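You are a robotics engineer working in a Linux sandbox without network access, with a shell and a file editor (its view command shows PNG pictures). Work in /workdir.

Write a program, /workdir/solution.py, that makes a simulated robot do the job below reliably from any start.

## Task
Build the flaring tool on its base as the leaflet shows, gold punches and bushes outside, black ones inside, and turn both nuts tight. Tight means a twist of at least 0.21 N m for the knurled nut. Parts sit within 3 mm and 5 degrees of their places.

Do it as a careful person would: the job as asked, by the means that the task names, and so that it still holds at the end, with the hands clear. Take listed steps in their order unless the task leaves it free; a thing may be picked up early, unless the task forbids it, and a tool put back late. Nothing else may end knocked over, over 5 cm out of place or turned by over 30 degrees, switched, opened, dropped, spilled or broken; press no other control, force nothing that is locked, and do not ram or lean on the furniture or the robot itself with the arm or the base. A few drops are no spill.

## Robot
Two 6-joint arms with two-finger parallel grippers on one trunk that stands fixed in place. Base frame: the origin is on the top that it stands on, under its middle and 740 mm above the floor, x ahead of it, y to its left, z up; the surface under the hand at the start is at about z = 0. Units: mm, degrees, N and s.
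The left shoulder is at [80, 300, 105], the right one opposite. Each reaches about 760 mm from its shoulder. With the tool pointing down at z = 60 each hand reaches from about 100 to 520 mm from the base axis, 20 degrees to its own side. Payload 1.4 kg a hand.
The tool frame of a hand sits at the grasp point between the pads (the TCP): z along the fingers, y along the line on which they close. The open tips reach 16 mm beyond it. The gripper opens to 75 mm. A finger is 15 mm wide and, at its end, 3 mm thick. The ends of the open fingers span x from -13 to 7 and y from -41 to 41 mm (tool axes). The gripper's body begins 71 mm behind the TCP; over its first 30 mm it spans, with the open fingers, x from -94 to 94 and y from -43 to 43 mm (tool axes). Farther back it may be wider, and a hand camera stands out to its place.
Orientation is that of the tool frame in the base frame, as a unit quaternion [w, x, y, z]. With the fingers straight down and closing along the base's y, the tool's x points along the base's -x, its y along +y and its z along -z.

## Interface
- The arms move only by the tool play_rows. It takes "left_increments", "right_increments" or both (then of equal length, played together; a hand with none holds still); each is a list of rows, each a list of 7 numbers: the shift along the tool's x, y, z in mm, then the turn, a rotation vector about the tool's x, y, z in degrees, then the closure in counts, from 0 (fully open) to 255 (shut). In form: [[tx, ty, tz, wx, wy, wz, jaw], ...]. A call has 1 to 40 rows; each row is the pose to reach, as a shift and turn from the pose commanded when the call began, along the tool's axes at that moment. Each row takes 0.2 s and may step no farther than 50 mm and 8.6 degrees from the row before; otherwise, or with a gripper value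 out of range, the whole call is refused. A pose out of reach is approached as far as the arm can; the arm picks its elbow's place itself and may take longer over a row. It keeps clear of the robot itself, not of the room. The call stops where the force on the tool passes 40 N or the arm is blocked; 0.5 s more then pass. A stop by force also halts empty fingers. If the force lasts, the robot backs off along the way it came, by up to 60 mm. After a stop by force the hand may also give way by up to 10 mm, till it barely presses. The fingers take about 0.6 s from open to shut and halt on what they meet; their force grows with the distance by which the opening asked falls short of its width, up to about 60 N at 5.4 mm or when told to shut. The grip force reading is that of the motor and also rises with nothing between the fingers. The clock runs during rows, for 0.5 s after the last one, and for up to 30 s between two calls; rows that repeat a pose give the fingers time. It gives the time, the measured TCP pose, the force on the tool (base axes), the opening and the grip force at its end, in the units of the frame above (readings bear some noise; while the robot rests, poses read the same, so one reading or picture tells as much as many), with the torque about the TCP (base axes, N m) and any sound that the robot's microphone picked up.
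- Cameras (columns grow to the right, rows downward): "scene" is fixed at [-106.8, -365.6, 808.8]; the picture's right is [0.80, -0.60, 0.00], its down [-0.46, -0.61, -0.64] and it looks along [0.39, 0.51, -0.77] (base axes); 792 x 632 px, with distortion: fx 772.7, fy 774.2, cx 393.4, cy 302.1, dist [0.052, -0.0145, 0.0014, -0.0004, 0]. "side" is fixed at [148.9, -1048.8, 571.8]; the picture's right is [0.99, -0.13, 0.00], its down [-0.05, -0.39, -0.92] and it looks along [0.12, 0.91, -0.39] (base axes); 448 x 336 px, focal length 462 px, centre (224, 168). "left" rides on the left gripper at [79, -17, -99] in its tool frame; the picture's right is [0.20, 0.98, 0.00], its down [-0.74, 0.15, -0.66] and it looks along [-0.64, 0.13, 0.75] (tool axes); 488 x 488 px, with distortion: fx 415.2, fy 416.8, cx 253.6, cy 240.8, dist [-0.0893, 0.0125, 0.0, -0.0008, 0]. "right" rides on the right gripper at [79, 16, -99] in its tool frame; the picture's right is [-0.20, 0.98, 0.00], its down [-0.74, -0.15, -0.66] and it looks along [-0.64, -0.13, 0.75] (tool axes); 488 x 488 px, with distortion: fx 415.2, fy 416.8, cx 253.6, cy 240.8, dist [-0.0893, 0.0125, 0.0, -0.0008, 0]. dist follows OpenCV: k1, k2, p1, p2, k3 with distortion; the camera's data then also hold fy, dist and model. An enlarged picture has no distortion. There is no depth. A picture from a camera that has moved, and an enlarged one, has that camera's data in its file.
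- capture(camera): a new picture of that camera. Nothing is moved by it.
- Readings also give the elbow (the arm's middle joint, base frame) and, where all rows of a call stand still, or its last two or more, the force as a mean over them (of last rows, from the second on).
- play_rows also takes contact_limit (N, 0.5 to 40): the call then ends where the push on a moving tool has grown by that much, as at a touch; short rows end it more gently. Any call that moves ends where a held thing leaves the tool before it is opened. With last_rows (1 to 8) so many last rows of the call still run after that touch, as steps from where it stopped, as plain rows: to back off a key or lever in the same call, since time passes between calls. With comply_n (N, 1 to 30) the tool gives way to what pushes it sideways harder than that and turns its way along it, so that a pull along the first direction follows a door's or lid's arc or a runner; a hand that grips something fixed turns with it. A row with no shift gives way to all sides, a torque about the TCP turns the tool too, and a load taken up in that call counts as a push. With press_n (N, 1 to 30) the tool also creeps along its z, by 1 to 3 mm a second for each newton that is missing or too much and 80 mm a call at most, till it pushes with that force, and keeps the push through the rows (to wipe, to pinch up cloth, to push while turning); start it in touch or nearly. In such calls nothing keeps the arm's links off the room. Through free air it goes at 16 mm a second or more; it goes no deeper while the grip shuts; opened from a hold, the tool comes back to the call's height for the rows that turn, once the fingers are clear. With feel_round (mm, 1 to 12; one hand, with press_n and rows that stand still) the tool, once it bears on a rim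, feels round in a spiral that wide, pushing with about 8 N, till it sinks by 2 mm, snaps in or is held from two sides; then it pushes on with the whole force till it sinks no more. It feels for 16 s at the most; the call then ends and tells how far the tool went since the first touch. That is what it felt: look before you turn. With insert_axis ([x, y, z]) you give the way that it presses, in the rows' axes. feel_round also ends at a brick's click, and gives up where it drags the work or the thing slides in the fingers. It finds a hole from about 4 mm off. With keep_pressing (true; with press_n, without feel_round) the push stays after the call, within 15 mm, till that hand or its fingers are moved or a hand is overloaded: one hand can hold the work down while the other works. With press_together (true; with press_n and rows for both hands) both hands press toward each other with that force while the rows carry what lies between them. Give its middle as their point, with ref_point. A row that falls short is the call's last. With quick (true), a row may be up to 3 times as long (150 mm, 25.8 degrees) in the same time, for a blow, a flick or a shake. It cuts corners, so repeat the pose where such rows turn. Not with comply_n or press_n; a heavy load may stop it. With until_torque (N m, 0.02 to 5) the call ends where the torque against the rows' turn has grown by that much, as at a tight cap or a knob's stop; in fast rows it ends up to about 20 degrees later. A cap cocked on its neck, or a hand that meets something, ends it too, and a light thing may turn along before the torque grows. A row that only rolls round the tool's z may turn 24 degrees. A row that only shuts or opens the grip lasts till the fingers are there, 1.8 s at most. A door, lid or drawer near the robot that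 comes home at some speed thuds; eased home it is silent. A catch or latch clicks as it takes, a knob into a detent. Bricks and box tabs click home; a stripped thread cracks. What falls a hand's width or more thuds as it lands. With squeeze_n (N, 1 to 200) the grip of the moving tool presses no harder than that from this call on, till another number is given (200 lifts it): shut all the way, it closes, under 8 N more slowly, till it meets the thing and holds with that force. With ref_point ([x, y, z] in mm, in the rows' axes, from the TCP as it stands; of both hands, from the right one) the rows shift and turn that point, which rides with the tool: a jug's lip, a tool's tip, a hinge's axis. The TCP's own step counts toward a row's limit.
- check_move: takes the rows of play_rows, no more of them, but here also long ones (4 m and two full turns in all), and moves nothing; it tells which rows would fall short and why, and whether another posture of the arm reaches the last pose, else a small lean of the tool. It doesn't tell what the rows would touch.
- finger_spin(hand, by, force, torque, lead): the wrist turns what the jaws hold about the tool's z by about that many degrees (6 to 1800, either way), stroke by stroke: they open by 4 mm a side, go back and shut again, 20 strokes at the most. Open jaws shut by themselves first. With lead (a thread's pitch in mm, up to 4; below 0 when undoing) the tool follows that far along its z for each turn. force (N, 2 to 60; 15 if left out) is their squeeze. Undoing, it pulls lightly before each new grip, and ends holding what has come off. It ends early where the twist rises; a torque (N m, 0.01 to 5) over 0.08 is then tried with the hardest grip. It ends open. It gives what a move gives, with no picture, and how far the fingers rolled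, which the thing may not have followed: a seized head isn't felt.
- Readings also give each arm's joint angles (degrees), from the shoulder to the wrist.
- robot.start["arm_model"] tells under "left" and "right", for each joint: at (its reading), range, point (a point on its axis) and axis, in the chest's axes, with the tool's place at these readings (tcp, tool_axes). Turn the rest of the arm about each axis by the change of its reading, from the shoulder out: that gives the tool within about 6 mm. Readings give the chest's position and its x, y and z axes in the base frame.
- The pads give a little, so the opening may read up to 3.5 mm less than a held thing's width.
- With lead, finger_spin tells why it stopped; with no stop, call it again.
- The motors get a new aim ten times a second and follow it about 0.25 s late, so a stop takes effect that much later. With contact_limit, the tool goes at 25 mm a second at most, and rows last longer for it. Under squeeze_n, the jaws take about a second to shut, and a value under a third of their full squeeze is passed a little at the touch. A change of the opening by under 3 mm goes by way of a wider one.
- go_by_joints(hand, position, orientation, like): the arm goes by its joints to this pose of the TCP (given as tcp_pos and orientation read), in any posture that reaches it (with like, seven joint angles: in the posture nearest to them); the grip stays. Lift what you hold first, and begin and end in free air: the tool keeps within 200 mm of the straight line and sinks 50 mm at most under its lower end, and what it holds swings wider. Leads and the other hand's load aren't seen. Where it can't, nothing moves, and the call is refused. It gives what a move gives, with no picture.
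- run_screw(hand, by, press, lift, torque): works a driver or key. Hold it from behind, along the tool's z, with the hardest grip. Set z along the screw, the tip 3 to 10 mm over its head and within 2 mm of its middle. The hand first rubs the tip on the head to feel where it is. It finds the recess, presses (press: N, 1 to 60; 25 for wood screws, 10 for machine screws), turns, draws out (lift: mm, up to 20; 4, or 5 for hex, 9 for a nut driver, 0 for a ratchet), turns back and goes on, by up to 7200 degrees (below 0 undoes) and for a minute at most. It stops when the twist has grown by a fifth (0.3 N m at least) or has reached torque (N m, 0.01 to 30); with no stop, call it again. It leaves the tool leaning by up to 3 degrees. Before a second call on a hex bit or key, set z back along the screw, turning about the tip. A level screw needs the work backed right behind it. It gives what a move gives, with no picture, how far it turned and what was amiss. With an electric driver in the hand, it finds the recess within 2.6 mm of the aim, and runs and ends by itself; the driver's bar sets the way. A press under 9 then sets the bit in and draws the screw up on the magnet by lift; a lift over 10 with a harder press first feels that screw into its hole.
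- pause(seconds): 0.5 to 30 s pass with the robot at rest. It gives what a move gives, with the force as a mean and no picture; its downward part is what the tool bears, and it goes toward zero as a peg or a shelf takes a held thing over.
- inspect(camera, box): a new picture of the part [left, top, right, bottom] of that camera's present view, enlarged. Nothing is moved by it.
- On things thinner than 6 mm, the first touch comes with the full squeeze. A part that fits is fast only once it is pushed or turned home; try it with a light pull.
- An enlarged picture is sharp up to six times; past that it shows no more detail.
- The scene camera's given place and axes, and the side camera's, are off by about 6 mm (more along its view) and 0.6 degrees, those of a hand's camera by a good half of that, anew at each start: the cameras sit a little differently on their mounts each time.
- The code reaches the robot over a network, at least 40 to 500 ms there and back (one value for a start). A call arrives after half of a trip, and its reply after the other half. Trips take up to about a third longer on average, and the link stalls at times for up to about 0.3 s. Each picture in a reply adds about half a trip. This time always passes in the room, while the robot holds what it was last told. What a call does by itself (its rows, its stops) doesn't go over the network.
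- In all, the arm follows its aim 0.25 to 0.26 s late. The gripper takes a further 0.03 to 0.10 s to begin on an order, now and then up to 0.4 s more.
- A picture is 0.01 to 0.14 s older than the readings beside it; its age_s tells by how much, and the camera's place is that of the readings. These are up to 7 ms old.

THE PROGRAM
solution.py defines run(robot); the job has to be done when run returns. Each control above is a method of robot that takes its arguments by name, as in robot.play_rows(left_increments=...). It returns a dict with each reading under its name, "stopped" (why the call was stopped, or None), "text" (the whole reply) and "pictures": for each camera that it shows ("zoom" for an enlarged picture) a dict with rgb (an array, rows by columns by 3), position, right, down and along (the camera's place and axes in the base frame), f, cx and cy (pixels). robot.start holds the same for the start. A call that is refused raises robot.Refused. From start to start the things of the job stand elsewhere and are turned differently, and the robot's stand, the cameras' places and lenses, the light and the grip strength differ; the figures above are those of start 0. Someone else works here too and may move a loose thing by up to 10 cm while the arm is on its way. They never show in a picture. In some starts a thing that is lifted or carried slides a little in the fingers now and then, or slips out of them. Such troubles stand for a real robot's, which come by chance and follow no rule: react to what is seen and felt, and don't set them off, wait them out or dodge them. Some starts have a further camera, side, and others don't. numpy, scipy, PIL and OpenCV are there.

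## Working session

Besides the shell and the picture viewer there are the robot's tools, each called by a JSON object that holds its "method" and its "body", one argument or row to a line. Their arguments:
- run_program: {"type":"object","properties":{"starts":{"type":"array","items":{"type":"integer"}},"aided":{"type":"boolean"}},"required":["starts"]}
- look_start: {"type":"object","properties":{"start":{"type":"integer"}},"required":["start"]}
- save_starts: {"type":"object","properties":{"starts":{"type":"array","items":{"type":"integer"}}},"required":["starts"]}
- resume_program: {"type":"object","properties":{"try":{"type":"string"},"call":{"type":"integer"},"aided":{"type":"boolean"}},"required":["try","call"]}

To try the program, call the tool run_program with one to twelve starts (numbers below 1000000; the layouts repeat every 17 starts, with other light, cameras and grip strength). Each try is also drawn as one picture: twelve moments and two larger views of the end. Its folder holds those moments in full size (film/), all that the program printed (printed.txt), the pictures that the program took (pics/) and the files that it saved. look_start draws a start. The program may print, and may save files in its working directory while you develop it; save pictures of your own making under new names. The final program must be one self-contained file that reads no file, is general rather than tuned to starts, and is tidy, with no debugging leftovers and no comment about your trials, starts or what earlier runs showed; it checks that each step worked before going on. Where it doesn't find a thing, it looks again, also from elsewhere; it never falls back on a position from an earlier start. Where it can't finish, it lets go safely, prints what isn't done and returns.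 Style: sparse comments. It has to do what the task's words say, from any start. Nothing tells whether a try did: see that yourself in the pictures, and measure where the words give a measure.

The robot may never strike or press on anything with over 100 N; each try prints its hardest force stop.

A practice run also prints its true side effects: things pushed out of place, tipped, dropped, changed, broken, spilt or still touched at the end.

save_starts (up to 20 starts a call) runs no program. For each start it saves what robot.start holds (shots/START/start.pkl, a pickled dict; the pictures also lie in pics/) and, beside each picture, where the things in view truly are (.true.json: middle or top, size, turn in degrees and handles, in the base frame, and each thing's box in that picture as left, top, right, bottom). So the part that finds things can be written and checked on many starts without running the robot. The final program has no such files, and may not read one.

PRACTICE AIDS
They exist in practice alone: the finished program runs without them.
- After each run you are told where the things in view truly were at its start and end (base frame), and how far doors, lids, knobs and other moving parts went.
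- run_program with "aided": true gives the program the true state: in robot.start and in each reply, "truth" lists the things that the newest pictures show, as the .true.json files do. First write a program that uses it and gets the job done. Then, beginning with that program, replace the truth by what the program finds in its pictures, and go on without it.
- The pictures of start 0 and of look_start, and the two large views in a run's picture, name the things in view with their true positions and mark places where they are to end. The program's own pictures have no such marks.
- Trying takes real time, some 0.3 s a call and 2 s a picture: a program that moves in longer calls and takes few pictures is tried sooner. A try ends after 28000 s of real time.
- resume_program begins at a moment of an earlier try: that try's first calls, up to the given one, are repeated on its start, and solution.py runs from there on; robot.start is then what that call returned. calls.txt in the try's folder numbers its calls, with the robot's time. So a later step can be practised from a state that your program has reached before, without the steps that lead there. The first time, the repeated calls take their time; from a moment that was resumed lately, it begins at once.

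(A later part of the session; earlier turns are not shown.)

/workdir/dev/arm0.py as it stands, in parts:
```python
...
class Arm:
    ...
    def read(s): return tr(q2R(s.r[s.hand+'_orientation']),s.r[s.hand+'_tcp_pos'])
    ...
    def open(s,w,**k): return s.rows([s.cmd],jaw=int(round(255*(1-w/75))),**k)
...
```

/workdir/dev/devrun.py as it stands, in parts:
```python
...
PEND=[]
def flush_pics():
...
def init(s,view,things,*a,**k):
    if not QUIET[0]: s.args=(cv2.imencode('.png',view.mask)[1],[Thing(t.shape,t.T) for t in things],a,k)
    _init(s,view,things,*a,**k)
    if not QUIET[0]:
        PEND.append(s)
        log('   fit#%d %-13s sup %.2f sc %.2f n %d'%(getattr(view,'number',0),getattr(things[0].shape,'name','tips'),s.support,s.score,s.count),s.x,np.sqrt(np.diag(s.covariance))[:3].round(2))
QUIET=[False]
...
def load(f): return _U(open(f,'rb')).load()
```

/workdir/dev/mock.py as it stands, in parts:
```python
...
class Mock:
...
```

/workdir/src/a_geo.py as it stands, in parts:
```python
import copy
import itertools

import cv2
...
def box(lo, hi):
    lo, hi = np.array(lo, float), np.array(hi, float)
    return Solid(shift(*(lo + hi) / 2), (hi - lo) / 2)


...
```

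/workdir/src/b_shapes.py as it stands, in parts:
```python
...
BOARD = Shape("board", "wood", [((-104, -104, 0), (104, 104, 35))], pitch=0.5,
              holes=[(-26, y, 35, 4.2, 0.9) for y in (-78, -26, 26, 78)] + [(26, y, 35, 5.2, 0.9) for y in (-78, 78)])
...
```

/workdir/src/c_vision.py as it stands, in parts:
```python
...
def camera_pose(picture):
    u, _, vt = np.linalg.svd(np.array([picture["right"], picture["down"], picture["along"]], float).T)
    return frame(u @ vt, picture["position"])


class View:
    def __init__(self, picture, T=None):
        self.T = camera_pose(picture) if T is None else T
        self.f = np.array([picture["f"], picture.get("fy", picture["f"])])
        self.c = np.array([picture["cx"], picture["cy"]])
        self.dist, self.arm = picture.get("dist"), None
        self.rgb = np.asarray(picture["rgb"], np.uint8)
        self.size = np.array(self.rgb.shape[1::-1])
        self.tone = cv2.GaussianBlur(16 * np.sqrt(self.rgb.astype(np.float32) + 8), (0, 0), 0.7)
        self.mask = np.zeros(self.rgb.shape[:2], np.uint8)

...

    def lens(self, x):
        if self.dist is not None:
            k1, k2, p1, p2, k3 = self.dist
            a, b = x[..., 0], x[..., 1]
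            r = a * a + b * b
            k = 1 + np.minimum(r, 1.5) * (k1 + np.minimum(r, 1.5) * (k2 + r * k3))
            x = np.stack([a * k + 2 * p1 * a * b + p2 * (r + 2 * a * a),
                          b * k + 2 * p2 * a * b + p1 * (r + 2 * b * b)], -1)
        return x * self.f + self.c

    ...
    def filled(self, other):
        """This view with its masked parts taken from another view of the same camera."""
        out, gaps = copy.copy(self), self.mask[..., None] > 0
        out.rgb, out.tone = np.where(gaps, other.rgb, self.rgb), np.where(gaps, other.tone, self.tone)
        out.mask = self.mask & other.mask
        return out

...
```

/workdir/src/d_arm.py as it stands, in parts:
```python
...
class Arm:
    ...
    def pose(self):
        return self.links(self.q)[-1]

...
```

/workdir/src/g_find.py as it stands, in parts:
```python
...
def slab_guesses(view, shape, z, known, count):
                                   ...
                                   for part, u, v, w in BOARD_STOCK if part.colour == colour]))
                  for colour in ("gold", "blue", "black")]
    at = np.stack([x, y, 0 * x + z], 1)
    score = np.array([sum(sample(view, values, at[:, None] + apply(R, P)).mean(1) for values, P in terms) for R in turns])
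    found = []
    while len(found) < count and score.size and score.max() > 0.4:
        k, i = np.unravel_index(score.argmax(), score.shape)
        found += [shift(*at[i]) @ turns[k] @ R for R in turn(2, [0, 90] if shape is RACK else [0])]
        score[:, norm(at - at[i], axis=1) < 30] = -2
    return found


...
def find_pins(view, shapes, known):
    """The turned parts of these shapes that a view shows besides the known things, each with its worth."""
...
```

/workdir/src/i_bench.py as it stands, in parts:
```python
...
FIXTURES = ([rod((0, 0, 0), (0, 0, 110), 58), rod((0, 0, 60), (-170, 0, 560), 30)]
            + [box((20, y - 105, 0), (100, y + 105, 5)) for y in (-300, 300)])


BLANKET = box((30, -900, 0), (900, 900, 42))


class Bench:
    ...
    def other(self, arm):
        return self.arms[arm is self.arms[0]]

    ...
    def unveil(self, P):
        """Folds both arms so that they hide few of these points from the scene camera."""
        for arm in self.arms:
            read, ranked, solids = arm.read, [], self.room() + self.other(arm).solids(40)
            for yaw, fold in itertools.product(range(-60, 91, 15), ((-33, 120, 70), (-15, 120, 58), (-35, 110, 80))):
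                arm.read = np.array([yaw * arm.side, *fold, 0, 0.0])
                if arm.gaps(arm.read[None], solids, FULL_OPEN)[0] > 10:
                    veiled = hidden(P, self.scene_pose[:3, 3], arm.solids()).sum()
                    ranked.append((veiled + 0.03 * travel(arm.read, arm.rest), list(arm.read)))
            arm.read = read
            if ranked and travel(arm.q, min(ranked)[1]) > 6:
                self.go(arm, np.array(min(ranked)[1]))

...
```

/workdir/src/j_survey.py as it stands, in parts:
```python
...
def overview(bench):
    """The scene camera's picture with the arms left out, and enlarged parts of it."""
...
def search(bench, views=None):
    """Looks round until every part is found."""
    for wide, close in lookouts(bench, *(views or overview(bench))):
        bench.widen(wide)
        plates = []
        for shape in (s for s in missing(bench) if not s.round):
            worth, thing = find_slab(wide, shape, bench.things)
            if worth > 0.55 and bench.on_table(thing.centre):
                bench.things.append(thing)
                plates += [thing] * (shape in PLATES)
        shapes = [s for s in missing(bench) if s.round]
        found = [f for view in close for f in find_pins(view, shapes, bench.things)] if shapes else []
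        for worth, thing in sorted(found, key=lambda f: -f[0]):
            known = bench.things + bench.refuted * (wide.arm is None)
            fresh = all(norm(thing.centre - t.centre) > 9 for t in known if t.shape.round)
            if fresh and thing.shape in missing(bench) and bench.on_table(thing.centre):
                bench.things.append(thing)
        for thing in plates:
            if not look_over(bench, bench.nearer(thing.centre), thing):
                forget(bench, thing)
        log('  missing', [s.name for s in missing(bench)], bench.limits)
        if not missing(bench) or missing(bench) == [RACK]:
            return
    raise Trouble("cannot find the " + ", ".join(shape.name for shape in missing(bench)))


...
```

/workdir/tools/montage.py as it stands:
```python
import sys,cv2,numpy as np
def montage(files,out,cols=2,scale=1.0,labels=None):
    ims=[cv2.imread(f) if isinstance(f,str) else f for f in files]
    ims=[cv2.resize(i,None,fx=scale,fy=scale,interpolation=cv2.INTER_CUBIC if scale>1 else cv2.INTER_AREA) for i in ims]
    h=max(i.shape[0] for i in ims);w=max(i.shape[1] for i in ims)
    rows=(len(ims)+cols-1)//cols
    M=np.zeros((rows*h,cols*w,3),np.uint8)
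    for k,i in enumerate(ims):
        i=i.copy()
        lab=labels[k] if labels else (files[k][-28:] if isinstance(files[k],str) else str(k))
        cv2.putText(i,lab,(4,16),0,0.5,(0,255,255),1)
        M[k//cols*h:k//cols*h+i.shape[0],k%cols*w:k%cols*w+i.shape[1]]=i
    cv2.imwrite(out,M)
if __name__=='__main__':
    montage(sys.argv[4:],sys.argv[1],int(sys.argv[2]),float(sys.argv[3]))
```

```bash
cd /workdir; dmesg 2>/dev/null | tail -3; tail -3 runs/027_start17/printed.txt; for s in 20 21 24 25 27 28 29; do echo == $s; grep -E 'THING|limits|missing|calls|STOP|TEXT' runs/027_start$s/log.txt | cut -c10-110 | sed 's/np.int64//g' | uniq | grep -v 'punch \[.* -0.1\] tilt 8[23]' | grep -v 'dowel.* 0. \] tilt 0' | head -20; done
```

```text
== 20
   missing ['die plate', 'gold punch'] [(725), (815), 520]
   missing ['die plate'] [(725), (815), 520]
   missing [] [(725), (815), 520]
 THING board [342.8 431.6  17.5]  tilt 0/0
 THING base [433.4 155.7  58.5] [-2.6  0.7  0.5] tilt 0/0
 THING leaflet [602.  125.7 139.6]  tilt 59/179
 THING punch plate [172.8  73.6   7.2] [-5.2  2.6  0.2] tilt 0/99
 THING backing plate [ 451.8 -187.4   25.8] [-7.2 -1.4 -0.2] tilt 1/170
 THING rack [ 370.1 -176.3    9.6]  tilt 0/-19
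 THING black punch [278.8 187.7   5.1] [-3.2  0.7  0.1] tilt 82/-129
 THING die plate [ 180.9 -167.     9.3] [-9.1  1.   2.3] tilt 1/-59
 limits [(725), (815), 520]
 calls 134
== 21
 THING base [ 432.1 -176.4   59.2] [ -0.9 -10.4   1.2] tilt 0/-54
 THING leaflet [651.8 -96.7 141. ]  tilt 60/179
 limits [(775), 520, (615)]
 calls 35
== 24
   missing [] [(785), (755), 520]
 THING board [408.  368.3  17.5]  tilt 0/0
 THING base [457.8  50.5  58.5] [  0.8 -13.5   0.5] tilt 0/0
 THING leaflet [661.9  92.3 138.5]  tilt 59/178
 THING punch plate [ 419.7 -235.4   29.7] [-10.3 -14.4   0.7] tilt 0/60
 THING backing plate [ 505.8 -237.5   27.6] [-10.2 -17.5   1.6] tilt 0/109
 THING die plate [ 261.  -235.4   14.9] [-14.   -9.4   1.9] tilt 17/157
 THING rack [ 421.  -233.8   10.5]  tilt 0/-102
 limits [(785), (755), 520]
 calls 72
== 25
   missing [] [(795), (565), (605)]
 THING board [431.6 169.   17.5]  tilt 0/0
 THING base [495.  -76.3  58.5] [14.  -3.3  0.5] tilt 0/0
 THING leaflet [681.5 -87.8 120.3]  tilt 59/-178
 THING punch plate [ 383.5 -396.8   30.2] [ 8.5 -4.8  1.2] tilt 1/146
 THING backing plate [ 470. -393.   28.] [ 9. -4.  2.] tilt 0/117
 THING die plate [ 228.  -170.1    7.9] [11.   0.9  0.9] tilt 0/-127
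 THING rack [ 386.1 -393.8    9.4]  tilt 0/-12
 limits [(795), (565), (605)]
 calls 66
== 27
   missing [] [(775), (765), 520]
 THING board [391.7 382.1  17.5]  tilt 0/0
 THING base [359.3 113.7  58.5] [-1.7  1.7  0.5] tilt 0/0
 THING leaflet [633.2 151.2 137.1]  tilt 59/-173
 THING punch plate [ 367.1 -138.6   13.4] [-0.9 -0.6  0.4] tilt 16/106
 THING backing plate [ 566.3 -241.7   27.6] [-0.7  3.3  1.6] tilt 0/151
 THING die plate [ 226.3 -188.4    8.6] [-2.7 -0.4  1.6] tilt 0/39
 THING rack [ 481.4 -253.7    7.2]  tilt 0/41
 THING black punch [526.9 442.1   5.1] [-4.1  1.1  0.1] tilt 82/123
 limits [(775), (765), 520]
 calls 68
== 28
   missing [] [(775), (565), (605)]
 THING board [372.6 200.3  17.5]  tilt 0/0
 THING base [ 478.7 -100.3   58.5] [-5.3 -5.3  0.5] tilt 0/0
 THING leaflet [646.3 -75.1 138.1]  tilt 59/-179
 THING punch plate [ 193.4 -336.5    8.3] [-11.6  -2.5   1.3] tilt 0/165
 THING backing plate [ 457.1 -385.2   26.8] [-11.9  -8.2   0.8] tilt 0/130
 THING die plate [ 332.7 -210.8    7.3] [-9.3 -2.8  0.3] tilt 1/-145
 THING rack [ 373.2 -376.     8.5]  tilt 0/-131
 THING black punch [238.6   5.5   5. ] [-4.4 -1.5 -0. ] tilt 83/10
 THING gold punch [538.5  85.3   4.8] [-2.5 -5.7 -0.2] tilt 83/92
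 limits [(775), (565), (605)]
 calls 58
== 29
   missing [] [(785), (665), 520]
 THING board [375.3 246.   17.5]  tilt 0/0
 THING base [463.1 -45.8  58.5] [-3.9 -5.8  0.5] tilt 0/0
 THING leaflet [650.3   2.1 139.1]  tilt 59/179
 THING punch plate [ 383.9 -337.3   28.9] [-11.1  -7.3  -0.1] tilt 0/115
 THING backing plate [ 466.7 -367.9   27.4] [-8.3 -7.9  1.4] tilt 0/125
 THING die plate [ 190.5 -270.8    7.5] [-10.5  -2.8   0.5] tilt 0/165
 THING rack [ 388.3 -336.1   12.8]  tilt 0/83
 THING black punch [199.9 150.1   4.8] [-2.1 -1.9 -0.2] tilt 83/28
 THING black punch [533.6 170.5   4.8] [-3.4 -6.5 -0.2] tilt 83/39
 THING gold punch [390.5 379.5   4.7] [-0.5 -5.5 -0.3] tilt 82/3
 limits [(785), (665), 520]
 calls 73
```

```bash
cd /workdir; grep -E 'slab (board|die)' runs/027_start21/log.txt runs/027_start20/log.txt | cut -c1-120 | head -16; python tools/montage.py /tmp/m.jpg 2 0.9 $(ls runs/027_start21/fits/*.jpg | head -1) $(ls runs/027_start20/fits/*.jpg | head -1); free -m
```

```text
runs/027_start21/log.txt:  44   26       slab board [ 309.9 -289.6   14.5] 0.28 0.49 1.0
runs/027_start21/log.txt:  45   26       slab board [ 297.3 -326.9   25.5] 0.29 0.53 1.0
runs/027_start21/log.txt:  45   26       slab board [ 302.  -272.2   20.4] 0.32 0.45 1.0
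runs/027_start21/log.txt:  46   26       slab board [ 285.1 -357.7   14.9] 0.38 0.58 0.93
runs/027_start21/log.txt:  46   26       slab board [ 343.  -302.6   26. ] 0.29 0.5 1.0
runs/027_start21/log.txt:  47   26       slab board [ 307.1 -313.    15.8] 0.26 0.53 1.0
runs/027_start20/log.txt:  49   32       slab board [352.7 426.9  15.5] 0.92 0.87 1.0
runs/027_start20/log.txt: 133  118       slab die plate [636.  -60.2  24. ] 0.12 0.86 1.0
runs/027_start20/log.txt: 133  118       slab die plate [596.7 -57.8  24.3] 0.12 0.98 1.0
runs/027_start20/log.txt: 134  118       slab die plate [ 168.2 -374.4   22.1] 0.27 0.52 0.97
runs/027_start20/log.txt: 134  118       slab die plate [ 500.9 -379.1   21. ] 0.26 0.61 0.97
runs/027_start20/log.txt: 134  118       slab die plate [ 179.2 -170.4   21.1] 0.59 0.71 0.57
runs/027_start20/log.txt: 135  118       slab die plate [679.  -68.6  29.8] 0.27 0.41 1.0
runs/027_start20/log.txt: 393  193       slab die plate [ 225.7 -169.5   18.4] 0.33 0.44 0.25
runs/027_start20/log.txt: 411  224       slab die plate [578.8 319.2  17.6] 0.23 0.26 0.79
runs/027_start20/log.txt: 411  224       slab die plate [623.3 309.7  21.2] 0.22 0.24 0.44
               total        used        free      shared  buff/cache   available
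Mem:            3984         352        3564          13         288        3632
Swap:              0           0           0
```

View /tmp/m.jpg

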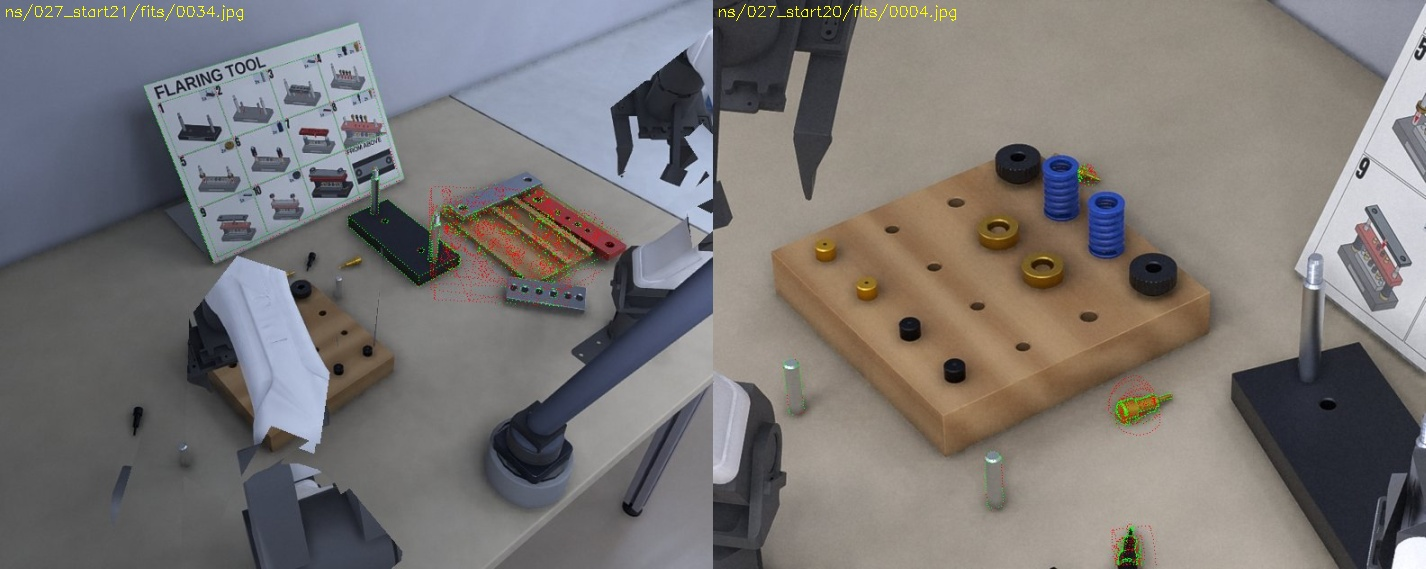

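```bash
cd /workdir; python - <<'E'
p='src/i_bench.py'; s=open(p).read()
s=s.replace("itertools.product(range(-60, 91, 15), ((-33, 120, 70), (-15, 120, 58), (-35, 110, 80))):","itertools.product(range(-75, 91, 15), FOLDS):")
s=s.replace("BLANKET = box((30, -900, 0), (900, 900, 42))","BLANKET = box((30, -900, 0), (900, 900, 42))\nFOLDS = [(-33, 120, 70), (-15, 120, 58), (-35, 110, 80), (5, 88, 80), (22, 70, 80), (38, 45, 80)]")
s=s.replace("+ [box((20, y - 105, 0), (100, y + 105, 5)) for y in (-300, 300)])\n\n\n","+ [box((20, y - 105, 0), (100, y + 105, 5)) for y in (-300, 300)])\n")
open(p,'w').write(s)
p='src/c_vision.py'; s=open(p).read()
s=s.replace("        self.tone = cv2.GaussianBlur(16 * np.sqrt(self.rgb.astype(np.float32) + 8), (0, 0), 0.7)\n","")
s=s.replace('''    def lens(self, x):''','''    @functools.cached_property
    def tone(self):
        return cv2.GaussianBlur(16 * np.sqrt(self.rgb.astype(np.float32) + 8), (0, 0), 0.7)

    def lens(self, x):''')
s=s.replace('''        out, gaps = copy.copy(self), self.mask[..., None] > 0
        out.rgb, out.tone = np.where(gaps, other.rgb, self.rgb), np.where(gaps, other.tone, self.tone)
        out.mask = self.mask & other.mask
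''','''        out = copy.copy(self)
        out.rgb, out.mask = np.where(self.mask[..., None], other.rgb, self.rgb), self.mask & other.mask
''')
open(p,'w').write(s)
p='src/a_geo.py'; s=open(p).read()
s=s.replace("import copy\n","import copy\nimport functools\n")
open(p,'w').write(s)
p='src/j_survey.py'; s=open(p).read()
s=s.replace("find_pins(view, shapes, bench.things)]","find_pins(copy.copy(view), shapes, bench.things)]")
open(p,'w').write(s)
p='src/g_find.py'; s=open(p).read()
s=s.replace("score[:, norm(at - at[i], axis=1) < 30] = -2","score[:, norm(at - at[i], axis=1) < (60 if shape is BOARD else 30)] = -2")
open(p,'w').write(s)
p='dev/devrun.py'; s=open(p).read()
s=s.replace("    if not QUIET[0]:\n        PEND.append(s)","    if not QUIET[0]:\n        if PEND and PEND[-1].view.rgb is not view.rgb: flush_pics()\n        PEND.append(s)")
open(p,'w').write(s)
E
cat > /tmp/t.py <<'E'
import sys,builtins,time; sys.path[:0]=['/workdir/dev','/workdir/src']
from mock import *
builtins.log=lambda *a:0
from k_skills import *
import glob,json
for n,d in ((4,'027_start21'),(3,'027_start20'),(0,'027_start17')):
    b=Bench(Mock(n)); t=time.time()
    b.scene_pose=camera_pose(json.load(open(sorted(glob.glob(f'/workdir/runs/{d}/pics/*scene.json'))[0]))) if 0 else b.scene_pose
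    u=b.unveil
    def unveil(P): u(P); print('  ',len(P),[a.q[:2].round() for a in b.arms],[a.pose[2,3].round() for a in b.arms])
    b.unveil=unveil
    w,c=overview(b); print(n,len(c),b.limits,w.mask.mean(),time.time()-t,b.scene_pose[:3,3])
E
python /tmp/t.py; ls runs/027_start21/pics | head -3; cat runs/027_start21/pics/000_scene.json | head -c 600
```

```text
   1175 [array([ 45., -35.]), array([-75., -33.])] [np.float64(206.0), np.float64(161.0)]
   29 [array([15.,  5.]), array([60., 22.])] [np.float64(171.0), np.float64(157.0)]
4 17 [np.int64(755), 520, np.int64(525)] 0.14111047180667433 1.2721247673034668 [  87.  -166.9 1075.8]
   1175 [array([ 45., -35.]), array([-60.,   5.])] [np.float64(206.0), np.float64(171.0)]
   95 [array([90., 22.]), array([75., 22.])] [np.float64(157.0), np.float64(157.0)]
   39 [array([ -0., -33.]), array([-45., -35.])] [np.float64(161.0), np.float64(206.0)]
   28 [array([ 60., -35.]), array([-45., -35.])] [np.float64(206.0), np.float64(206.0)]
3 15 [np.int64(725), np.int64(815), 520] 0.11434958764863828 1.8213906288146973 [  -6.9 -388.9  971. ]
   1175 [array([ 30., -35.]), array([-60.,   5.])] [np.float64(206.0), np.float64(171.0)]
   146 [array([90., 22.]), array([60., 22.])] [np.float64(157.0), np.float64(157.0)]
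   41 [array([-15., -33.]), array([75., 22.])] [np.float64(161.0), np.float64(157.0)]
   26 [array([ 45., -35.]), array([-45., -35.])] [np.float64(206.0), np.float64(206.0)]
0 17 [np.int64(775), np.int64(795), 520] 0.16603535353535354 1.533348798751831 [-106.8 -365.6  808.8]
000_left.json
000_left.png
000_right.json
{"position": [-239.3, 449.3, 750.7], "right": [-0.6129, -0.7902, 0.0], "down": [-0.5257, 0.4077, -0.7466], "along": [0.5899, -0.4576, -0.6653], "f": 745.5, "cx": 393.4, "cy": 302.1, "fy": 747.0, "dist": [0.052, -0.0145, 0.0014, -0.0004, 0], "model": "radial", "age_s": 0.033}
```

{"method": "run_program", "body": {
  "starts": [17,21,23,26,30,31,32,33]
}}

```text
start 17: the program ran to its end; ended at 243 s after 129 calls; force stops 0; side effects: none; picture: runs/028_start17/film.png
truly, at the start (base frame, mm): tool base middle [255.0, 111.0, 58.0], turned 150.0 degrees; die plate middle [218.0, -187.0, 7.0], turned -87.0 degrees; punch plate middle [448.0, 133.0, 7.0], turned -119.0 degrees; backing plate middle [509.0, -121.0, 26.0], turned -77.0 degrees; gold die bush middle [317.0, 458.0, 34.0], turned -90.0 degrees; gold punch middle [554.0, 218.0, 5.0], turned -71.0 degrees; black die bush middle [317.0, 354.0, 34.0], turned -90.0 degrees; black punch middle [231.0, 313.0, 5.0], turned -57.0 degrees; black die bush middle [317.0, 302.0, 34.0], turned -90.0 degrees; black punch middle [549.0, 372.0, 5.0], turned 14.0 degrees; gold die bush middle [317.0, 406.0, 34.0], turned -90.0 degrees; gold punch middle [339.0, 246.0, 5.0], turned -134.0 degrees; dowel pin middle [277.0, 246.0, 20.0], turned -29.0 degrees; brass collar middle [421.0, 406.0, 40.0], turned -90.0 degrees; die spring middle [473.0, 406.0, 54.0], turned -90.0 degrees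; dowel pin middle [324.0, 510.0, 20.0], turned 60.0 degrees
truly, at the end (base frame, mm): tool base middle [255.0, 111.0, 58.0], turned 150.0 degrees; die plate middle [218.0, -187.0, 7.0], turned -87.0 degrees; punch plate middle [448.0, 133.0, 7.0], turned -119.0 degrees; backing plate middle [509.0, -121.0, 26.0], turned -77.0 degrees; gold die bush middle [317.0, 458.0, 34.0], turned -90.0 degrees; gold punch middle [554.0, 218.0, 5.0], turned -71.0 degrees; black die bush middle [317.0, 354.0, 34.0], turned -90.0 degrees; black punch middle [231.0, 313.0, 5.0], turned -57.0 degrees; black die bush middle [317.0, 302.0, 34.0], turned -90.0 degrees; black punch middle [549.0, 372.0, 5.0], turned 14.0 degrees; gold die bush middle [317.0, 406.0, 34.0], turned -90.0 degrees; gold punch middle [339.0, 246.0, 5.0], turned -134.0 degrees; dowel pin middle [277.0, 246.0, 20.0], turned -29.0 degrees; brass collar middle [421.0, 406.0, 40.0], turned -90.0 degrees; die spring middle [473.0, 406.0, 54.0], turned -90.0 degrees; dowel pin middle [324.0, 510.0, 20.0], turned 60.0 degrees

start 21: the program ran to its end; ended at 159 s after 84 calls; force stops 0; side effects: none; picture: runs/028_start21/film.png
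truly, at the start (base frame, mm): tool base middle [433.0, -166.0, 58.0], turned -2.0 degrees; die plate middle [189.0, -256.0, 13.0], turned -140.0 degrees; punch plate middle [278.0, -426.0, 19.0], turned 178.0 degrees; backing plate middle [414.0, -377.0, 26.0], turned -94.0 degrees; gold die bush middle [240.0, 212.0, 34.0], turned -88.0 degrees; gold punch middle [484.0, 43.0, 5.0], turned -179.0 degrees; black die bush middle [245.0, 108.0, 34.0], turned -88.0 degrees; black punch middle [486.0, -9.0, 5.0], turned 40.0 degrees; black die bush middle [247.0, 56.0, 34.0], turned -88.0 degrees; black punch middle [360.0, 355.0, 5.0], turned 56.0 degrees; gold die bush middle [243.0, 160.0, 34.0], turned -88.0 degrees; gold punch middle [444.0, -61.0, 5.0], turned -14.0 degrees; dowel pin middle [264.0, 330.0, 20.0], turned -19.0 degrees; brass collar middle [346.0, 164.0, 40.0], turned -88.0 degrees; die spring middle [398.0, 166.0, 54.0], turned -88.0 degrees; dowel pin middle [394.0, -2.0, 20.0], turned -59.0 degrees
truly, at the end (base frame, mm): tool base middle [433.0, -166.0, 58.0], turned -2.0 degrees; die plate middle [189.0, -256.0, 13.0], turned -140.0 degrees; punch plate middle [278.0, -426.0, 19.0], turned 178.0 degrees; backing plate middle [414.0, -377.0, 26.0], turned -94.0 degrees; gold die bush middle [240.0, 212.0, 34.0], turned -88.0 degrees; gold punch middle [484.0, 43.0, 5.0], turned -179.0 degrees; black die bush middle [245.0, 108.0, 34.0], turned -88.0 degrees; black punch middle [486.0, -9.0, 5.0], turned 40.0 degrees; black die bush middle [247.0, 56.0, 34.0], turned -88.0 degrees; gold die bush middle [243.0, 160.0, 34.0], turned -88.0 degrees; gold punch middle [444.0, -61.0, 5.0], turned -14.0 degrees; dowel pin middle [264.0, 330.0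, 20.0], turned -19.0 degrees; brass collar middle [346.0, 164.0, 40.0], turned -88.0 degrees; die spring middle [398.0, 166.0, 54.0], turned -88.0 degrees; dowel pin middle [394.0, -2.0, 20.0], turned -59.0 degrees; brass collar middle [349.0, 112.0, 40.0], turned -88.0 degrees

start 23: the program ran to its end; ended at 169 s after 80 calls; force stops 0; side effects: none; picture: runs/028_start23/film.png
truly, at the start (base frame, mm): tool base middle [314.0, 98.0, 58.0], turned -102.0 degrees; die plate middle [247.0, -341.0, 15.0], turned 138.0 degrees; punch plate middle [378.0, -262.0, 29.0], turned -78.0 degrees; backing plate middle [462.0, -245.0, 26.0], turned -78.0 degrees; gold die bush middle [267.0, 408.0, 34.0], turned -90.0 degrees; gold punch middle [267.0, -106.0, 5.0], turned 79.0 degrees; black die bush middle [267.0, 304.0, 34.0], turned -90.0 degrees; black punch middle [468.0, 190.0, 5.0], turned -59.0 degrees; black die bush middle [267.0, 252.0, 34.0], turned -90.0 degrees; black punch middle [172.0, 102.0, 5.0], turned -6.0 degrees; gold die bush middle [267.0, 356.0, 34.0], turned -90.0 degrees; gold punch middle [440.0, 55.0, 5.0], turned 62.0 degrees; dowel pin middle [459.0, 468.0, 20.0], turned -150.0 degrees; brass collar middle [371.0, 356.0, 40.0], turned -90.0 degrees; die spring middle [423.0, 356.0, 54.0], turned -90.0 degrees; dowel pin middle [195.0, 256.0, 20.0], turned 136.0 degrees
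truly, at the end (base frame, mm): tool base middle [314.0, 98.0, 58.0], turned -102.0 degrees; die plate middle [247.0, -341.0, 15.0], turned 138.0 degrees; punch plate middle [378.0, -262.0, 29.0], turned -78.0 degrees; backing plate middle [462.0, -245.0, 26.0], turned -78.0 degrees; gold die bush middle [267.0, 408.0, 34.0], turned -90.0 degrees; black die bush middle [267.0, 304.0, 34.0], turned -90.0 degrees; black punch middle [468.0, 190.0, 5.0], turned -59.0 degrees; black die bush middle [267.0, 252.0, 34.0], turned -90.0 degrees; black punch middle [172.0, 102.0, 5.0], turned -6.0 degrees; gold die bush middle [267.0, 356.0, 34.0], turned -90.0 degrees; gold punch middle [440.0, 55.0, 5.0], turned 62.0 degrees; dowel pin middle [459.0, 468.0, 20.0], turned -150.0 degrees; brass collar middle [371.0, 356.0, 40.0], turned -90.0 degrees; die spring middle [423.0, 356.0, 54.0], turned -90.0 degrees; dowel pin middle [195.0, 256.0, 20.0], turned 136.0 degrees; brass collar middle [371.0, 304.0, 40.0], turned -90.0 degrees

start 26: the program ran to its end; ended at 168 s after 73 calls; force stops 0; side effects: none; picture: runs/028_start26/film.png
truly, at the start (base frame, mm): tool base middle [387.0, 209.0, 58.0], turned -87.0 degrees; die plate middle [240.0, 70.0, 7.0], turned -97.0 degrees; punch plate middle [230.0, -228.0, 16.0], turned 134.0 degrees; backing plate middle [458.0, -185.0, 26.0], turned -90.0 degrees; gold die bush middle [267.0, 508.0, 34.0], turned -90.0 degrees; gold punch middle [380.0, 606.0, 5.0], turned 34.0 degrees; black die bush middle [267.0, 404.0, 34.0], turned -90.0 degrees; black punch middle [263.0, 321.0, 25.0], turned 47.0 degrees; black die bush middle [267.0, 352.0, 34.0], turned -90.0 degrees; black punch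 middle [279.0, 265.0, 5.0], turned 118.0 degrees; gold die bush middle [267.0, 456.0, 34.0], turned -90.0 degrees; gold punch middle [204.0, 305.0, 5.0], turned -44.0 degrees; dowel pin middle [301.0, 548.0, 20.0], turned -93.0 degrees; brass collar middle [371.0, 456.0, 40.0], turned -90.0 degrees; die spring middle [423.0, 456.0, 54.0], turned -90.0 degrees; dowel pin middle [497.0, 274.0, 20.0], turned -27.0 degrees
truly, at the end (base frame, mm): tool base middle [387.0, 209.0, 58.0], turned -87.0 degrees; die plate middle [240.0, 70.0, 7.0], turned -97.0 degrees; punch plate middle [230.0, -228.0, 16.0], turned 134.0 degrees; backing plate middle [458.0, -185.0, 26.0], turned -90.0 degrees; gold die bush middle [267.0, 508.0, 34.0], turned -90.0 degrees; black die bush middle [267.0, 404.0, 34.0], turned -90.0 degrees; black punch middle [263.0, 321.0, 25.0], turned 47.0 degrees; black die bush middle [267.0, 352.0, 34.0], turned -90.0 degrees; black punch middle [279.0, 265.0, 5.0], turned 118.0 degrees; gold die bush middle [267.0, 456.0, 34.0], turned -90.0 degrees; gold punch middle [204.0, 305.0, 5.0], turned -44.0 degrees; dowel pin middle [301.0, 548.0, 20.0], turned -93.0 degrees; brass collar middle [371.0, 456.0, 40.0], turned -90.0 degrees; die spring middle [423.0, 456.0, 54.0], turned -90.0 degrees; dowel pin middle [497.0, 274.0, 20.0], turned -27.0 degrees; brass collar middle [371.0, 404.0, 40.0], turned -90.0 degrees

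start 30: the program ran to its end; ended at 548 s after 257 calls; force stops 0; side effects: none; picture: runs/028_start30/film.png
truly, at the start (base frame, mm): tool base middle [514.0, -134.0, 58.0], turned -87.0 degrees; die plate middle [316.0, -498.0, 15.0], turned 129.0 degrees; punch plate middle [339.0, -180.0, 7.0], turned 28.0 degrees; backing plate middle [558.0, -479.0, 26.0], turned -100.0 degrees; gold die bush middle [317.0, 258.0, 34.0], turned -90.0 degrees; gold punch middle [210.0, 157.0, 5.0], turned -78.0 degrees; black die bush middle [317.0, 154.0, 34.0], turned -90.0 degrees; black punch middle [362.0, 5.0, 5.0], turned 87.0 degrees; black die bush middle [317.0, 102.0, 34.0], turned -90.0 degrees; black punch middle [506.0, 43.0, 5.0], turned 115.0 degrees; gold die bush middle [317.0, 206.0, 34.0], turned -90.0 degrees; gold punch middle [218.0, 339.0, 5.0], turned -34.0 degrees; dowel pin middle [406.0, 64.0, 20.0], turned -176.0 degrees; brass collar middle [421.0, 206.0, 40.0], turned -90.0 degrees; die spring middle [473.0, 206.0, 54.0], turned -90.0 degrees; dowel pin middle [523.0, 305.0, 20.0], turned -65.0 degrees
truly, at the end (base frame, mm): tool base middle [514.0, -134.0, 58.0], turned -87.0 degrees; die plate middle [316.0, -498.0, 15.0], turned 129.0 degrees; punch plate middle [339.0, -180.0, 7.0], turned 28.0 degrees; backing plate middle [558.0, -479.0, 26.0], turned -100.0 degrees; gold die bush middle [317.0, 258.0, 34.0], turned -90.0 degrees; gold punch middle [210.0, 157.0, 5.0], turned -78.0 degrees; black die bush middle [317.0, 154.0, 34.0], turned -90.0 degrees; black punch middle [362.0, 5.0, 5.0], turned 87.0 degrees; black die bush middle [317.0, 102.0, 34.0], turned -90.0 degrees; black punch middle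 [506.0, 43.0, 5.0], turned 115.0 degrees; gold die bush middle [317.0, 206.0, 34.0], turned -90.0 degrees; gold punch middle [218.0, 339.0, 5.0], turned -34.0 degrees; dowel pin middle [406.0, 64.0, 20.0], turned -176.0 degrees; brass collar middle [421.0, 206.0, 40.0], turned -90.0 degrees; die spring middle [473.0, 206.0, 54.0], turned -90.0 degrees; dowel pin middle [523.0, 305.0, 20.0], turned -65.0 degrees

start 31: the program ran to its end; ended at 157 s after 72 calls; force stops 0; side effects: none; picture: runs/028_start31/film.png
truly, at the start (base frame, mm): tool base middle [225.0, 53.0, 58.0], turned -147.0 degrees; die plate middle [214.0, -181.0, 7.0], turned -62.0 degrees; punch plate middle [419.0, -324.0, 29.0], turned -111.0 degrees; backing plate middle [499.0, -354.0, 26.0], turned -111.0 degrees; gold die bush middle [304.0, 355.0, 34.0], turned -92.0 degrees; gold punch middle [376.0, 500.0, 5.0], turned 79.0 degrees; black die bush middle [301.0, 252.0, 34.0], turned -92.0 degrees; black punch middle [444.0, 408.0, 5.0], turned 103.0 degrees; black die bush middle [299.0, 200.0, 34.0], turned -92.0 degrees; black punch middle [629.0, 355.0, 5.0], turned -19.0 degrees; gold die bush middle [302.0, 304.0, 34.0], turned -92.0 degrees; gold punch middle [566.0, 336.0, 5.0], turned 16.0 degrees; dowel pin middle [303.0, 412.0, 20.0], turned -33.0 degrees; brass collar middle [406.0, 300.0, 40.0], turned -92.0 degrees; die spring middle [458.0, 298.0, 54.0], turned -92.0 degrees; dowel pin middle [376.0, 436.0, 20.0], turned -156.0 degrees
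truly, at the end (base frame, mm): tool base middle [225.0, 53.0, 58.0], turned -147.0 degrees; die plate middle [214.0, -181.0, 7.0], turned -62.0 degrees; punch plate middle [419.0, -324.0, 29.0], turned -111.0 degrees; backing plate middle [499.0, -354.0, 26.0], turned -111.0 degrees; gold die bush middle [304.0, 355.0, 34.0], turned -92.0 degrees; gold punch middle [376.0, 500.0, 5.0], turned 79.0 degrees; black die bush middle [301.0, 252.0, 34.0], turned -92.0 degrees; black punch middle [444.0, 408.0, 5.0], turned 103.0 degrees; black die bush middle [299.0, 200.0, 34.0], turned -92.0 degrees; black punch middle [629.0, 355.0, 5.0], turned -19.0 degrees; gold die bush middle [302.0, 304.0, 34.0], turned -92.0 degrees; gold punch middle [566.0, 336.0, 5.0], turned 16.0 degrees; dowel pin middle [303.0, 412.0, 20.0], turned -33.0 degrees; brass collar middle [406.0, 300.0, 40.0], turned -92.0 degrees; die spring middle [458.0, 298.0, 54.0], turned -92.0 degrees; dowel pin middle [376.0, 436.0, 20.0], turned -156.0 degrees

start 32: the program ran to its end; ended at 29 s after 27 calls; force stops 0; side effects: none; picture: runs/028_start32/film.png
truly, at the start (base frame, mm): tool base middle [455.0, 166.0, 58.0], turned -85.0 degrees; die plate middle [160.0, -89.0, 7.0], turned 106.0 degrees; punch plate middle [271.0, 93.0, 7.0], turned 133.0 degrees; backing plate middle [519.0, -176.0, 26.0], turned -84.0 degrees; gold die bush middle [168.0, 400.0, 34.0], turned -95.0 degrees; gold punch middle [421.0, 528.0, 5.0], turned 46.0 degrees; black die bush middle [158.0, 297.0, 34.0], turned -95.0 degrees; black punch middle [285.0, 486.0, 5.0], turned -151.0 degrees; black die bush middle [153.0, 245.0, 34.0], turned -95.0 degrees; black punch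 middle [635.0, 406.0, 5.0], turned -96.0 degrees; gold die bush middle [163.0, 349.0, 34.0], turned -95.0 degrees; gold punch middle [538.0, 493.0, 5.0], turned -125.0 degrees; dowel pin middle [172.0, 529.0, 20.0], turned -107.0 degrees; brass collar middle [266.0, 339.0, 40.0], turned -95.0 degrees; die spring middle [318.0, 334.0, 54.0], turned -95.0 degrees; dowel pin middle [305.0, 556.0, 20.0], turned 131.0 degrees
truly, at the end (base frame, mm): tool base middle [455.0, 166.0, 58.0], turned -85.0 degrees; die plate middle [160.0, -89.0, 7.0], turned 106.0 degrees; punch plate middle [271.0, 93.0, 7.0], turned 133.0 degrees; backing plate middle [519.0, -176.0, 26.0], turned -84.0 degrees; gold die bush middle [168.0, 400.0, 34.0], turned -95.0 degrees; gold punch middle [421.0, 528.0, 5.0], turned 46.0 degrees; black die bush middle [158.0, 297.0, 34.0], turned -95.0 degrees; black punch middle [285.0, 486.0, 5.0], turned -151.0 degrees; black die bush middle [153.0, 245.0, 34.0], turned -95.0 degrees; black punch middle [635.0, 406.0, 5.0], turned -96.0 degrees; gold die bush middle [163.0, 349.0, 34.0], turned -95.0 degrees; gold punch middle [538.0, 493.0, 5.0], turned -125.0 degrees; dowel pin middle [172.0, 529.0, 20.0], turned -107.0 degrees; brass collar middle [266.0, 339.0, 40.0], turned -95.0 degrees; die spring middle [318.0, 334.0, 54.0], turned -95.0 degrees; dowel pin middle [305.0, 556.0, 20.0], turned 131.0 degrees
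FAIL the left arm finds no place to look from

start 33: the program ran to its end; ended at 161 s after 75 calls; force stops 0; side effects: none; picture: runs/028_start33/film.png
truly, at the start (base frame, mm): tool base middle [255.0, 58.0, 58.0], turned -165.0 degrees; die plate middle [233.0, -246.0, 7.0], turned -99.0 degrees; punch plate middle [460.0, -231.0, 29.0], turned -91.0 degrees; backing plate middle [546.0, -233.0, 26.0], turned -91.0 degrees; gold die bush middle [324.0, 457.0, 34.0], turned -88.0 degrees; gold punch middle [427.0, 566.0, 5.0], turned 154.0 degrees; black die bush middle [329.0, 353.0, 34.0], turned -88.0 degrees; black punch middle [634.0, 442.0, 5.0], turned -139.0 degrees; black die bush middle [331.0, 301.0, 34.0], turned -88.0 degrees; black punch middle [411.0, 220.0, 5.0], turned -59.0 degrees; gold die bush middle [326.0, 405.0, 34.0], turned -88.0 degrees; gold punch middle [240.0, 221.0, 5.0], turned 92.0 degrees; dowel pin middle [541.0, 370.0, 20.0], turned -2.0 degrees; brass collar middle [430.0, 409.0, 40.0], turned -88.0 degrees; die spring middle [482.0, 412.0, 54.0], turned -88.0 degrees; dowel pin middle [225.0, 198.0, 20.0], turned 71.0 degrees
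truly, at the end (base frame, mm): tool base middle [255.0, 58.0, 58.0], turned -165.0 degrees; die plate middle [233.0, -246.0, 7.0], turned -99.0 degrees; punch plate middle [460.0, -231.0, 29.0], turned -91.0 degrees; backing plate middle [546.0, -233.0, 26.0], turned -91.0 degrees; gold die bush middle [324.0, 457.0, 34.0], turned -88.0 degrees; gold punch middle [427.0, 566.0, 5.0], turned 154.0 degrees; black die bush middle [329.0, 353.0, 34.0], turned -88.0 degrees; black punch middle [634.0, 442.0, 5.0], turned -139.0 degrees; black die bush middle [331.0, 301.0, 34.0], turned -88.0 degrees; black punch middle [411.0, 220.0, 5.0], turned -59.0 degrees; gold die bush middle [326.0, 405.0, 34.0], turned -88.0 degrees; gold punch middle [240.0, 221.0, 5.0], turned 92.0 degrees; dowel pin middle [541.0, 370.0, 20.0], turned -2.0 degrees; brass collar middle [430.0, 409.0, 40.0], turned -88.0 degrees; die spring middle [482.0, 412.0, 54.0], turned -88.0 degrees; dowel pin middle [225.0, 198.0, 20.0], turned 71.0 degrees
```

```bash
cd /workdir; for s in 17 21 23 26 30 31 32 33; do echo == $s; grep -E 'THING|limits|missing|calls|STOP|TEXT|Error' runs/028_start$s/log.txt | cut -c10-110 | sed 's/np.int64//g' | uniq | grep -v 'punch \[.*0\.[0-9]\] tilt 8[23]' | grep -v 'dowel.* 0. \] tilt 0' | head -20; done
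```

```text
== 17
   missing ['die plate', 'dowel'] [(785), (755), 520]
   missing ['die plate'] [(785), (755), 520]
   missing [] [(785), (755), 520]
 THING board [408.1 372.5  17.5]  tilt 0/0
 THING base [263.1 106.9  58.5] [ 8.1 -4.1  0.5] tilt 0/0
 THING leaflet [660.5  91.3 139.9]  tilt 59/179
 THING punch plate [455.6 123.2   8.5] [ 7.6 -9.8  1.5] tilt 0/-29
 THING backing plate [ 512.2 -133.9   27.3] [  3.2 -12.9   1.3] tilt 0/161
 THING rack [ 430.  -147.1    9.9]  tilt 0/-86
 THING dowel [288.2 240.9  20.1] [11.2 -5.1  0.1] tilt 0/-44
 THING gold punch [563.4 206.4   5. ] [  9.4 -11.6   0. ] tilt 82/-163
 THING black punch [561.8 360.6   5. ] [ 12.8 -11.4   0. ] tilt 82/-76
 THING gold punch [350.1 239.    4.9] [11.1 -7.  -0.1] tilt 84/143
 THING dowel [338.2 503.   20. ] [14.2 -7.  -0. ] tilt 0/26
 THING die plate [ 216.6 -191.9    6.8] [-1.4 -4.9 -0.2] tilt 1/160
 limits [(785), (755), 520]
 calls 129
== 21
   missing [] [(775), 520, (615)]
 THING board [322.9 133.3  17.5]  tilt 0/0
 THING base [ 430.9 -171.8   58.5] [-2.1 -5.8  0.5] tilt 0/0
 THING leaflet [654.2 -96.1 136.5]  tilt 60/179
 THING punch plate [ 271.7 -433.1   21.2] [-6.3 -7.1  2.2] tilt 0/65
 THING backing plate [ 408.3 -386.8   26.8] [-5.7 -9.8  0.8] tilt 0/150
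 THING die plate [ 184.1 -259.8   14.8] [-4.9 -3.8  1.8] tilt 17/130
 THING rack [ 324.3 -376.4   11. ]  tilt 0/50
 limits [(775), 520, (615)]
 calls 84
== 23
   missing [] [(725), (715), 520]
 THING board [346.4 323.2  17.5]  tilt 0/0
 THING base [312.6  92.4  58.5] [-1.4 -5.6  0.5] tilt 0/0
 THING leaflet [587.  124.1 137.9]  tilt 59/175
 THING punch plate [ 372.7 -272.2   31.1] [ -5.3 -10.2   2.1] tilt 0/127
 THING backing plate [ 456.9 -256.    28.7] [ -5.1 -11.    2.7] tilt 0/124
 THING die plate [ 240.1 -349.6   15.9] [-6.9 -8.6  0.9] tilt 9/-167
 THING rack [ 373.8 -268.1   10. ]  tilt 0/-22
 THING black punch [171.6  98.1   5. ] [-0.4 -3.9 -0. ] tilt 82/-96
 THING dowel [472.1 -14.9   5.3] [ 277.1 -270.9  -14.7] tilt 90/-164
 limits [(725), (715), 520]
 calls 80
== 26
   missing [] [(725), (835), 520]
 THING board [349.6 428.4  17.5]  tilt 0/0
 THING base [391.6 208.2  58.5] [ 4.6 -0.8  0.5] tilt 0/0
 THING leaflet [611.7 158.1 136.6]  tilt 59/179
 THING punch plate [ 229.8 -229.6   17.2] [-0.2 -1.6  1.2] tilt 5/169
 THING backing plate [ 459.8 -188.2   26. ] [ 1.8 -3.2  0. ] tilt 0/97
 THING die plate [244.2  68.1   6.7] [ 4.2 -1.9 -0.3] tilt 0/153
 THING rack [ 379.5 -185.1    9.4]  tilt 0/-107
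 THING black punch [268.2 319.5  24.7] [ 5.2 -1.5 -0.3] tilt 0/-101
 THING gold punch [209.4 303.8   5. ] [ 5.4 -1.2 -0. ] tilt 83/-135
 THING dowel [286.2 510.8  55. ] [-14.8 -37.2  35. ] tilt 0/79
 limits [(725), (835), 520]
 calls 73
== 30
   missing ['backing plate'] [(775), (565), (605)]
   missing ['backing plate'] [(775), (565), (615)]
   missing [] [(775), (565), (615)]
 THING board [398.4 179.3  17.5]  tilt 0/0
 THING base [ 518.7 -135.3   58.5] [ 4.7 -1.3  0.5] tilt 0/0
 THING leaflet [657.  -88.4 138.2]  tilt 60/179
 THING punch plate [ 341.4 -181.9    6.1] [ 2.4 -1.9 -0.9] tilt 0/-3
 THING die plate [ 319.7 -503.    18. ] [ 3.7 -5.   3. ] tilt 8/172
 THING rack [ 460.4 -461.1   14. ]  tilt 0/-8
 THING gold punch [220.5 338.2   5. ] [ 2.5 -0.8 -0. ] tilt 82/-125
 THING dowel [524.6 303.2  20.1] [ 1.6 -1.8  0.1] tilt 0/0
 THING backing plate [ 492.3 -143.6    5.8] [-65.7 335.4 -20.2] tilt 2/178
 limits [(775), (565), (615)]
 calls 257
== 31
   missing [] [(775), (665), 520]
 THING board [369.7 275.2  17.5]  tilt 0/0
 THING base [215.   53.4  58.5] [-10.    0.4   0.5] tilt 0/0
 THING leaflet [624.2  80.6 137.2]  tilt 59/177
 THING punch plate [ 406.4 -326.7   30.3] [-12.6  -2.7   1.3] tilt 0/126
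 THING backing plate [ 488.3 -357.1   27.8] [-10.7  -3.1   1.8] tilt 0/119
 THING die plate [ 202.7 -182.     8.5] [-11.3  -1.    1.5] tilt 0/172
 THING rack [ 409.9 -323.     8.4]  tilt 0/-145
 limits [(775), (665), 520]
 calls 72
== 32
 THING board [222.7 305.6  17.5]  tilt 0/113
 THING base [438.6 157.   58.5] [-16.4  -9.    0.5] tilt 0/24
 THING leaflet [591.5 152.9 131.9]  tilt 59/-179
 limits [680, (805), 520]
 calls 27
== 33
   missing [] [(795), (775), 520]
 THING board [418.3 377.2  17.5]  tilt 0/0
 THING base [262.5  56.4  58.5] [ 7.5 -1.6  0.5] tilt 0/0
 THING leaflet [652.6 107.3 136.5]  tilt 59/175
 THING punch plate [ 462.4 -237.7   30.1] [ 2.4 -6.7  1.1] tilt 0/-168
 THING backing plate [ 547.9 -243.3   27.2] [  1.9 -10.3   1.2] tilt 0/164
 THING die plate [ 235.5 -250.3    8. ] [ 2.5 -4.3  1. ] tilt 1/147
 THING rack [ 462.1 -237.     8.8]  tilt 0/143
 limits [(795), (775), 520]
 calls 75
```

```bash
cd /workdir; grep -E 'slab (die)' runs/028_start17/log.txt | cut -c1-120 | head -8; grep -E 'slab (back)' runs/028_start30/log.txt | cut -c1-120 | awk '$(NF-2)>0.45' | head -12; grep -E 'pin dowel' runs/028_start23/log.txt runs/028_start26/log.txt| cut -c1-120; f() { grep -m1 "fit#.*$2" runs/028_start$1/log.txt | sed 's/.*fit#\([0-9]*\).*/\1/' | xargs printf "runs/028_start$1/fits/%04d.jpg\n"; }; python tools/montage.py /tmp/m.jpg 2 0.9 $(f 17 board) $(f 30 board) $(f 23 board) $(f 32 board)
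```

```text
 114  105       slab die plate [642.7 -96.2  16.8] 0.27 0.95 0.93
 114  105       slab die plate [ 215.8 -173.    16.8] 0.84 0.84 0.43
 114  105       slab die plate [680.  -96.   18.7] 0.14 0.91 0.72
 115  105       slab die plate [ 211.2 -195.5   19. ] 0.43 0.82 0.44
 115  105       slab die plate [713.7 -91.2  18.6] 0.07 0.94 0.56
 115  105       slab die plate [ 216.1 -149.9   14.4] 0.67 0.8 0.43
 202  163       slab die plate [604.2 258.8  20.8] 0.23 0.6 0.23
 202  163       slab die plate [631.  287.   21.6] 0.21 0.46 0.43
 103  112       slab backing plate [ 572.  -488.2   17.1] 0.89 0.79 1.0
 207  178       slab backing plate [ 568.1 -489.5   20.5] 0.87 0.78 0.58
 207  178       slab backing plate [ 568.6 -522.1   14.3] 0.46 0.78 0.68
 207  178       slab backing plate [ 417.4 -638.7   13.9] 0.7 0.85 0.53
 215  195       slab backing plate [ 574.6 -482.2   17.4] 0.75 0.81 0.71
 216  195       slab backing plate [ 410.7 -625.8   19.6] 0.56 0.82 0.24
 229  217       slab backing plate [ 563.7 -485.7   25.2] 0.97 0.91 0.55
 229  217       slab backing plate [ 563.6 -484.3   25.9] 0.97 0.93 0.53
 229  217       slab backing plate [ 434.7 -637.6   14.4] 0.79 0.91 0.39
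 242  240       slab backing plate [ 567.3 -518.3   17.4] 0.84 0.55 0.23
 244  243       slab backing plate [ 569.7 -474.8   20.8] 1.0 0.85 0.47
 266  286       slab backing plate [ 566.2 -484.2   20.7] 0.57 0.86 0.89
runs/028_start23/log.txt: 144  124       pin dowel [196.6 251.5  20. ] 1.17 tilt 0 -32
runs/028_start23/log.txt: 149  124       pin dowel [196.5 251.3  20. ] 1.24 tilt 0 -33
runs/028_start23/log.txt: 154  124       pin dowel [472.2 -14.8   5.3] 0.92 tilt 91 -164
runs/028_start23/log.txt: 156  124       pin dowel [196.6 251.4  20. ] 1.23 tilt 0 -72
runs/028_start23/log.txt: 158  124       pin dowel [196.5 251.3  20. ] 1.25 tilt 0 -40
runs/028_start23/log.txt: 162  124       pin dowel [472.1 -14.9   5.3] 0.93 tilt 90 -165
runs/028_start23/log.txt: 166  124       pin dowel [250.7  66.7  19.8] 0.59 tilt 0 -146
runs/028_start26/log.txt: 117  115       pin dowel [501.8 272.6  20. ] 1.25 tilt 0 -107
runs/028_start26/log.txt: 137  115       pin dowel [336.1 219.8  27. ] 0.78 tilt 90 -98
runs/028_start26/log.txt: 156  115       pin dowel [286.2 510.8  55. ] 0.9 tilt 0 79
```

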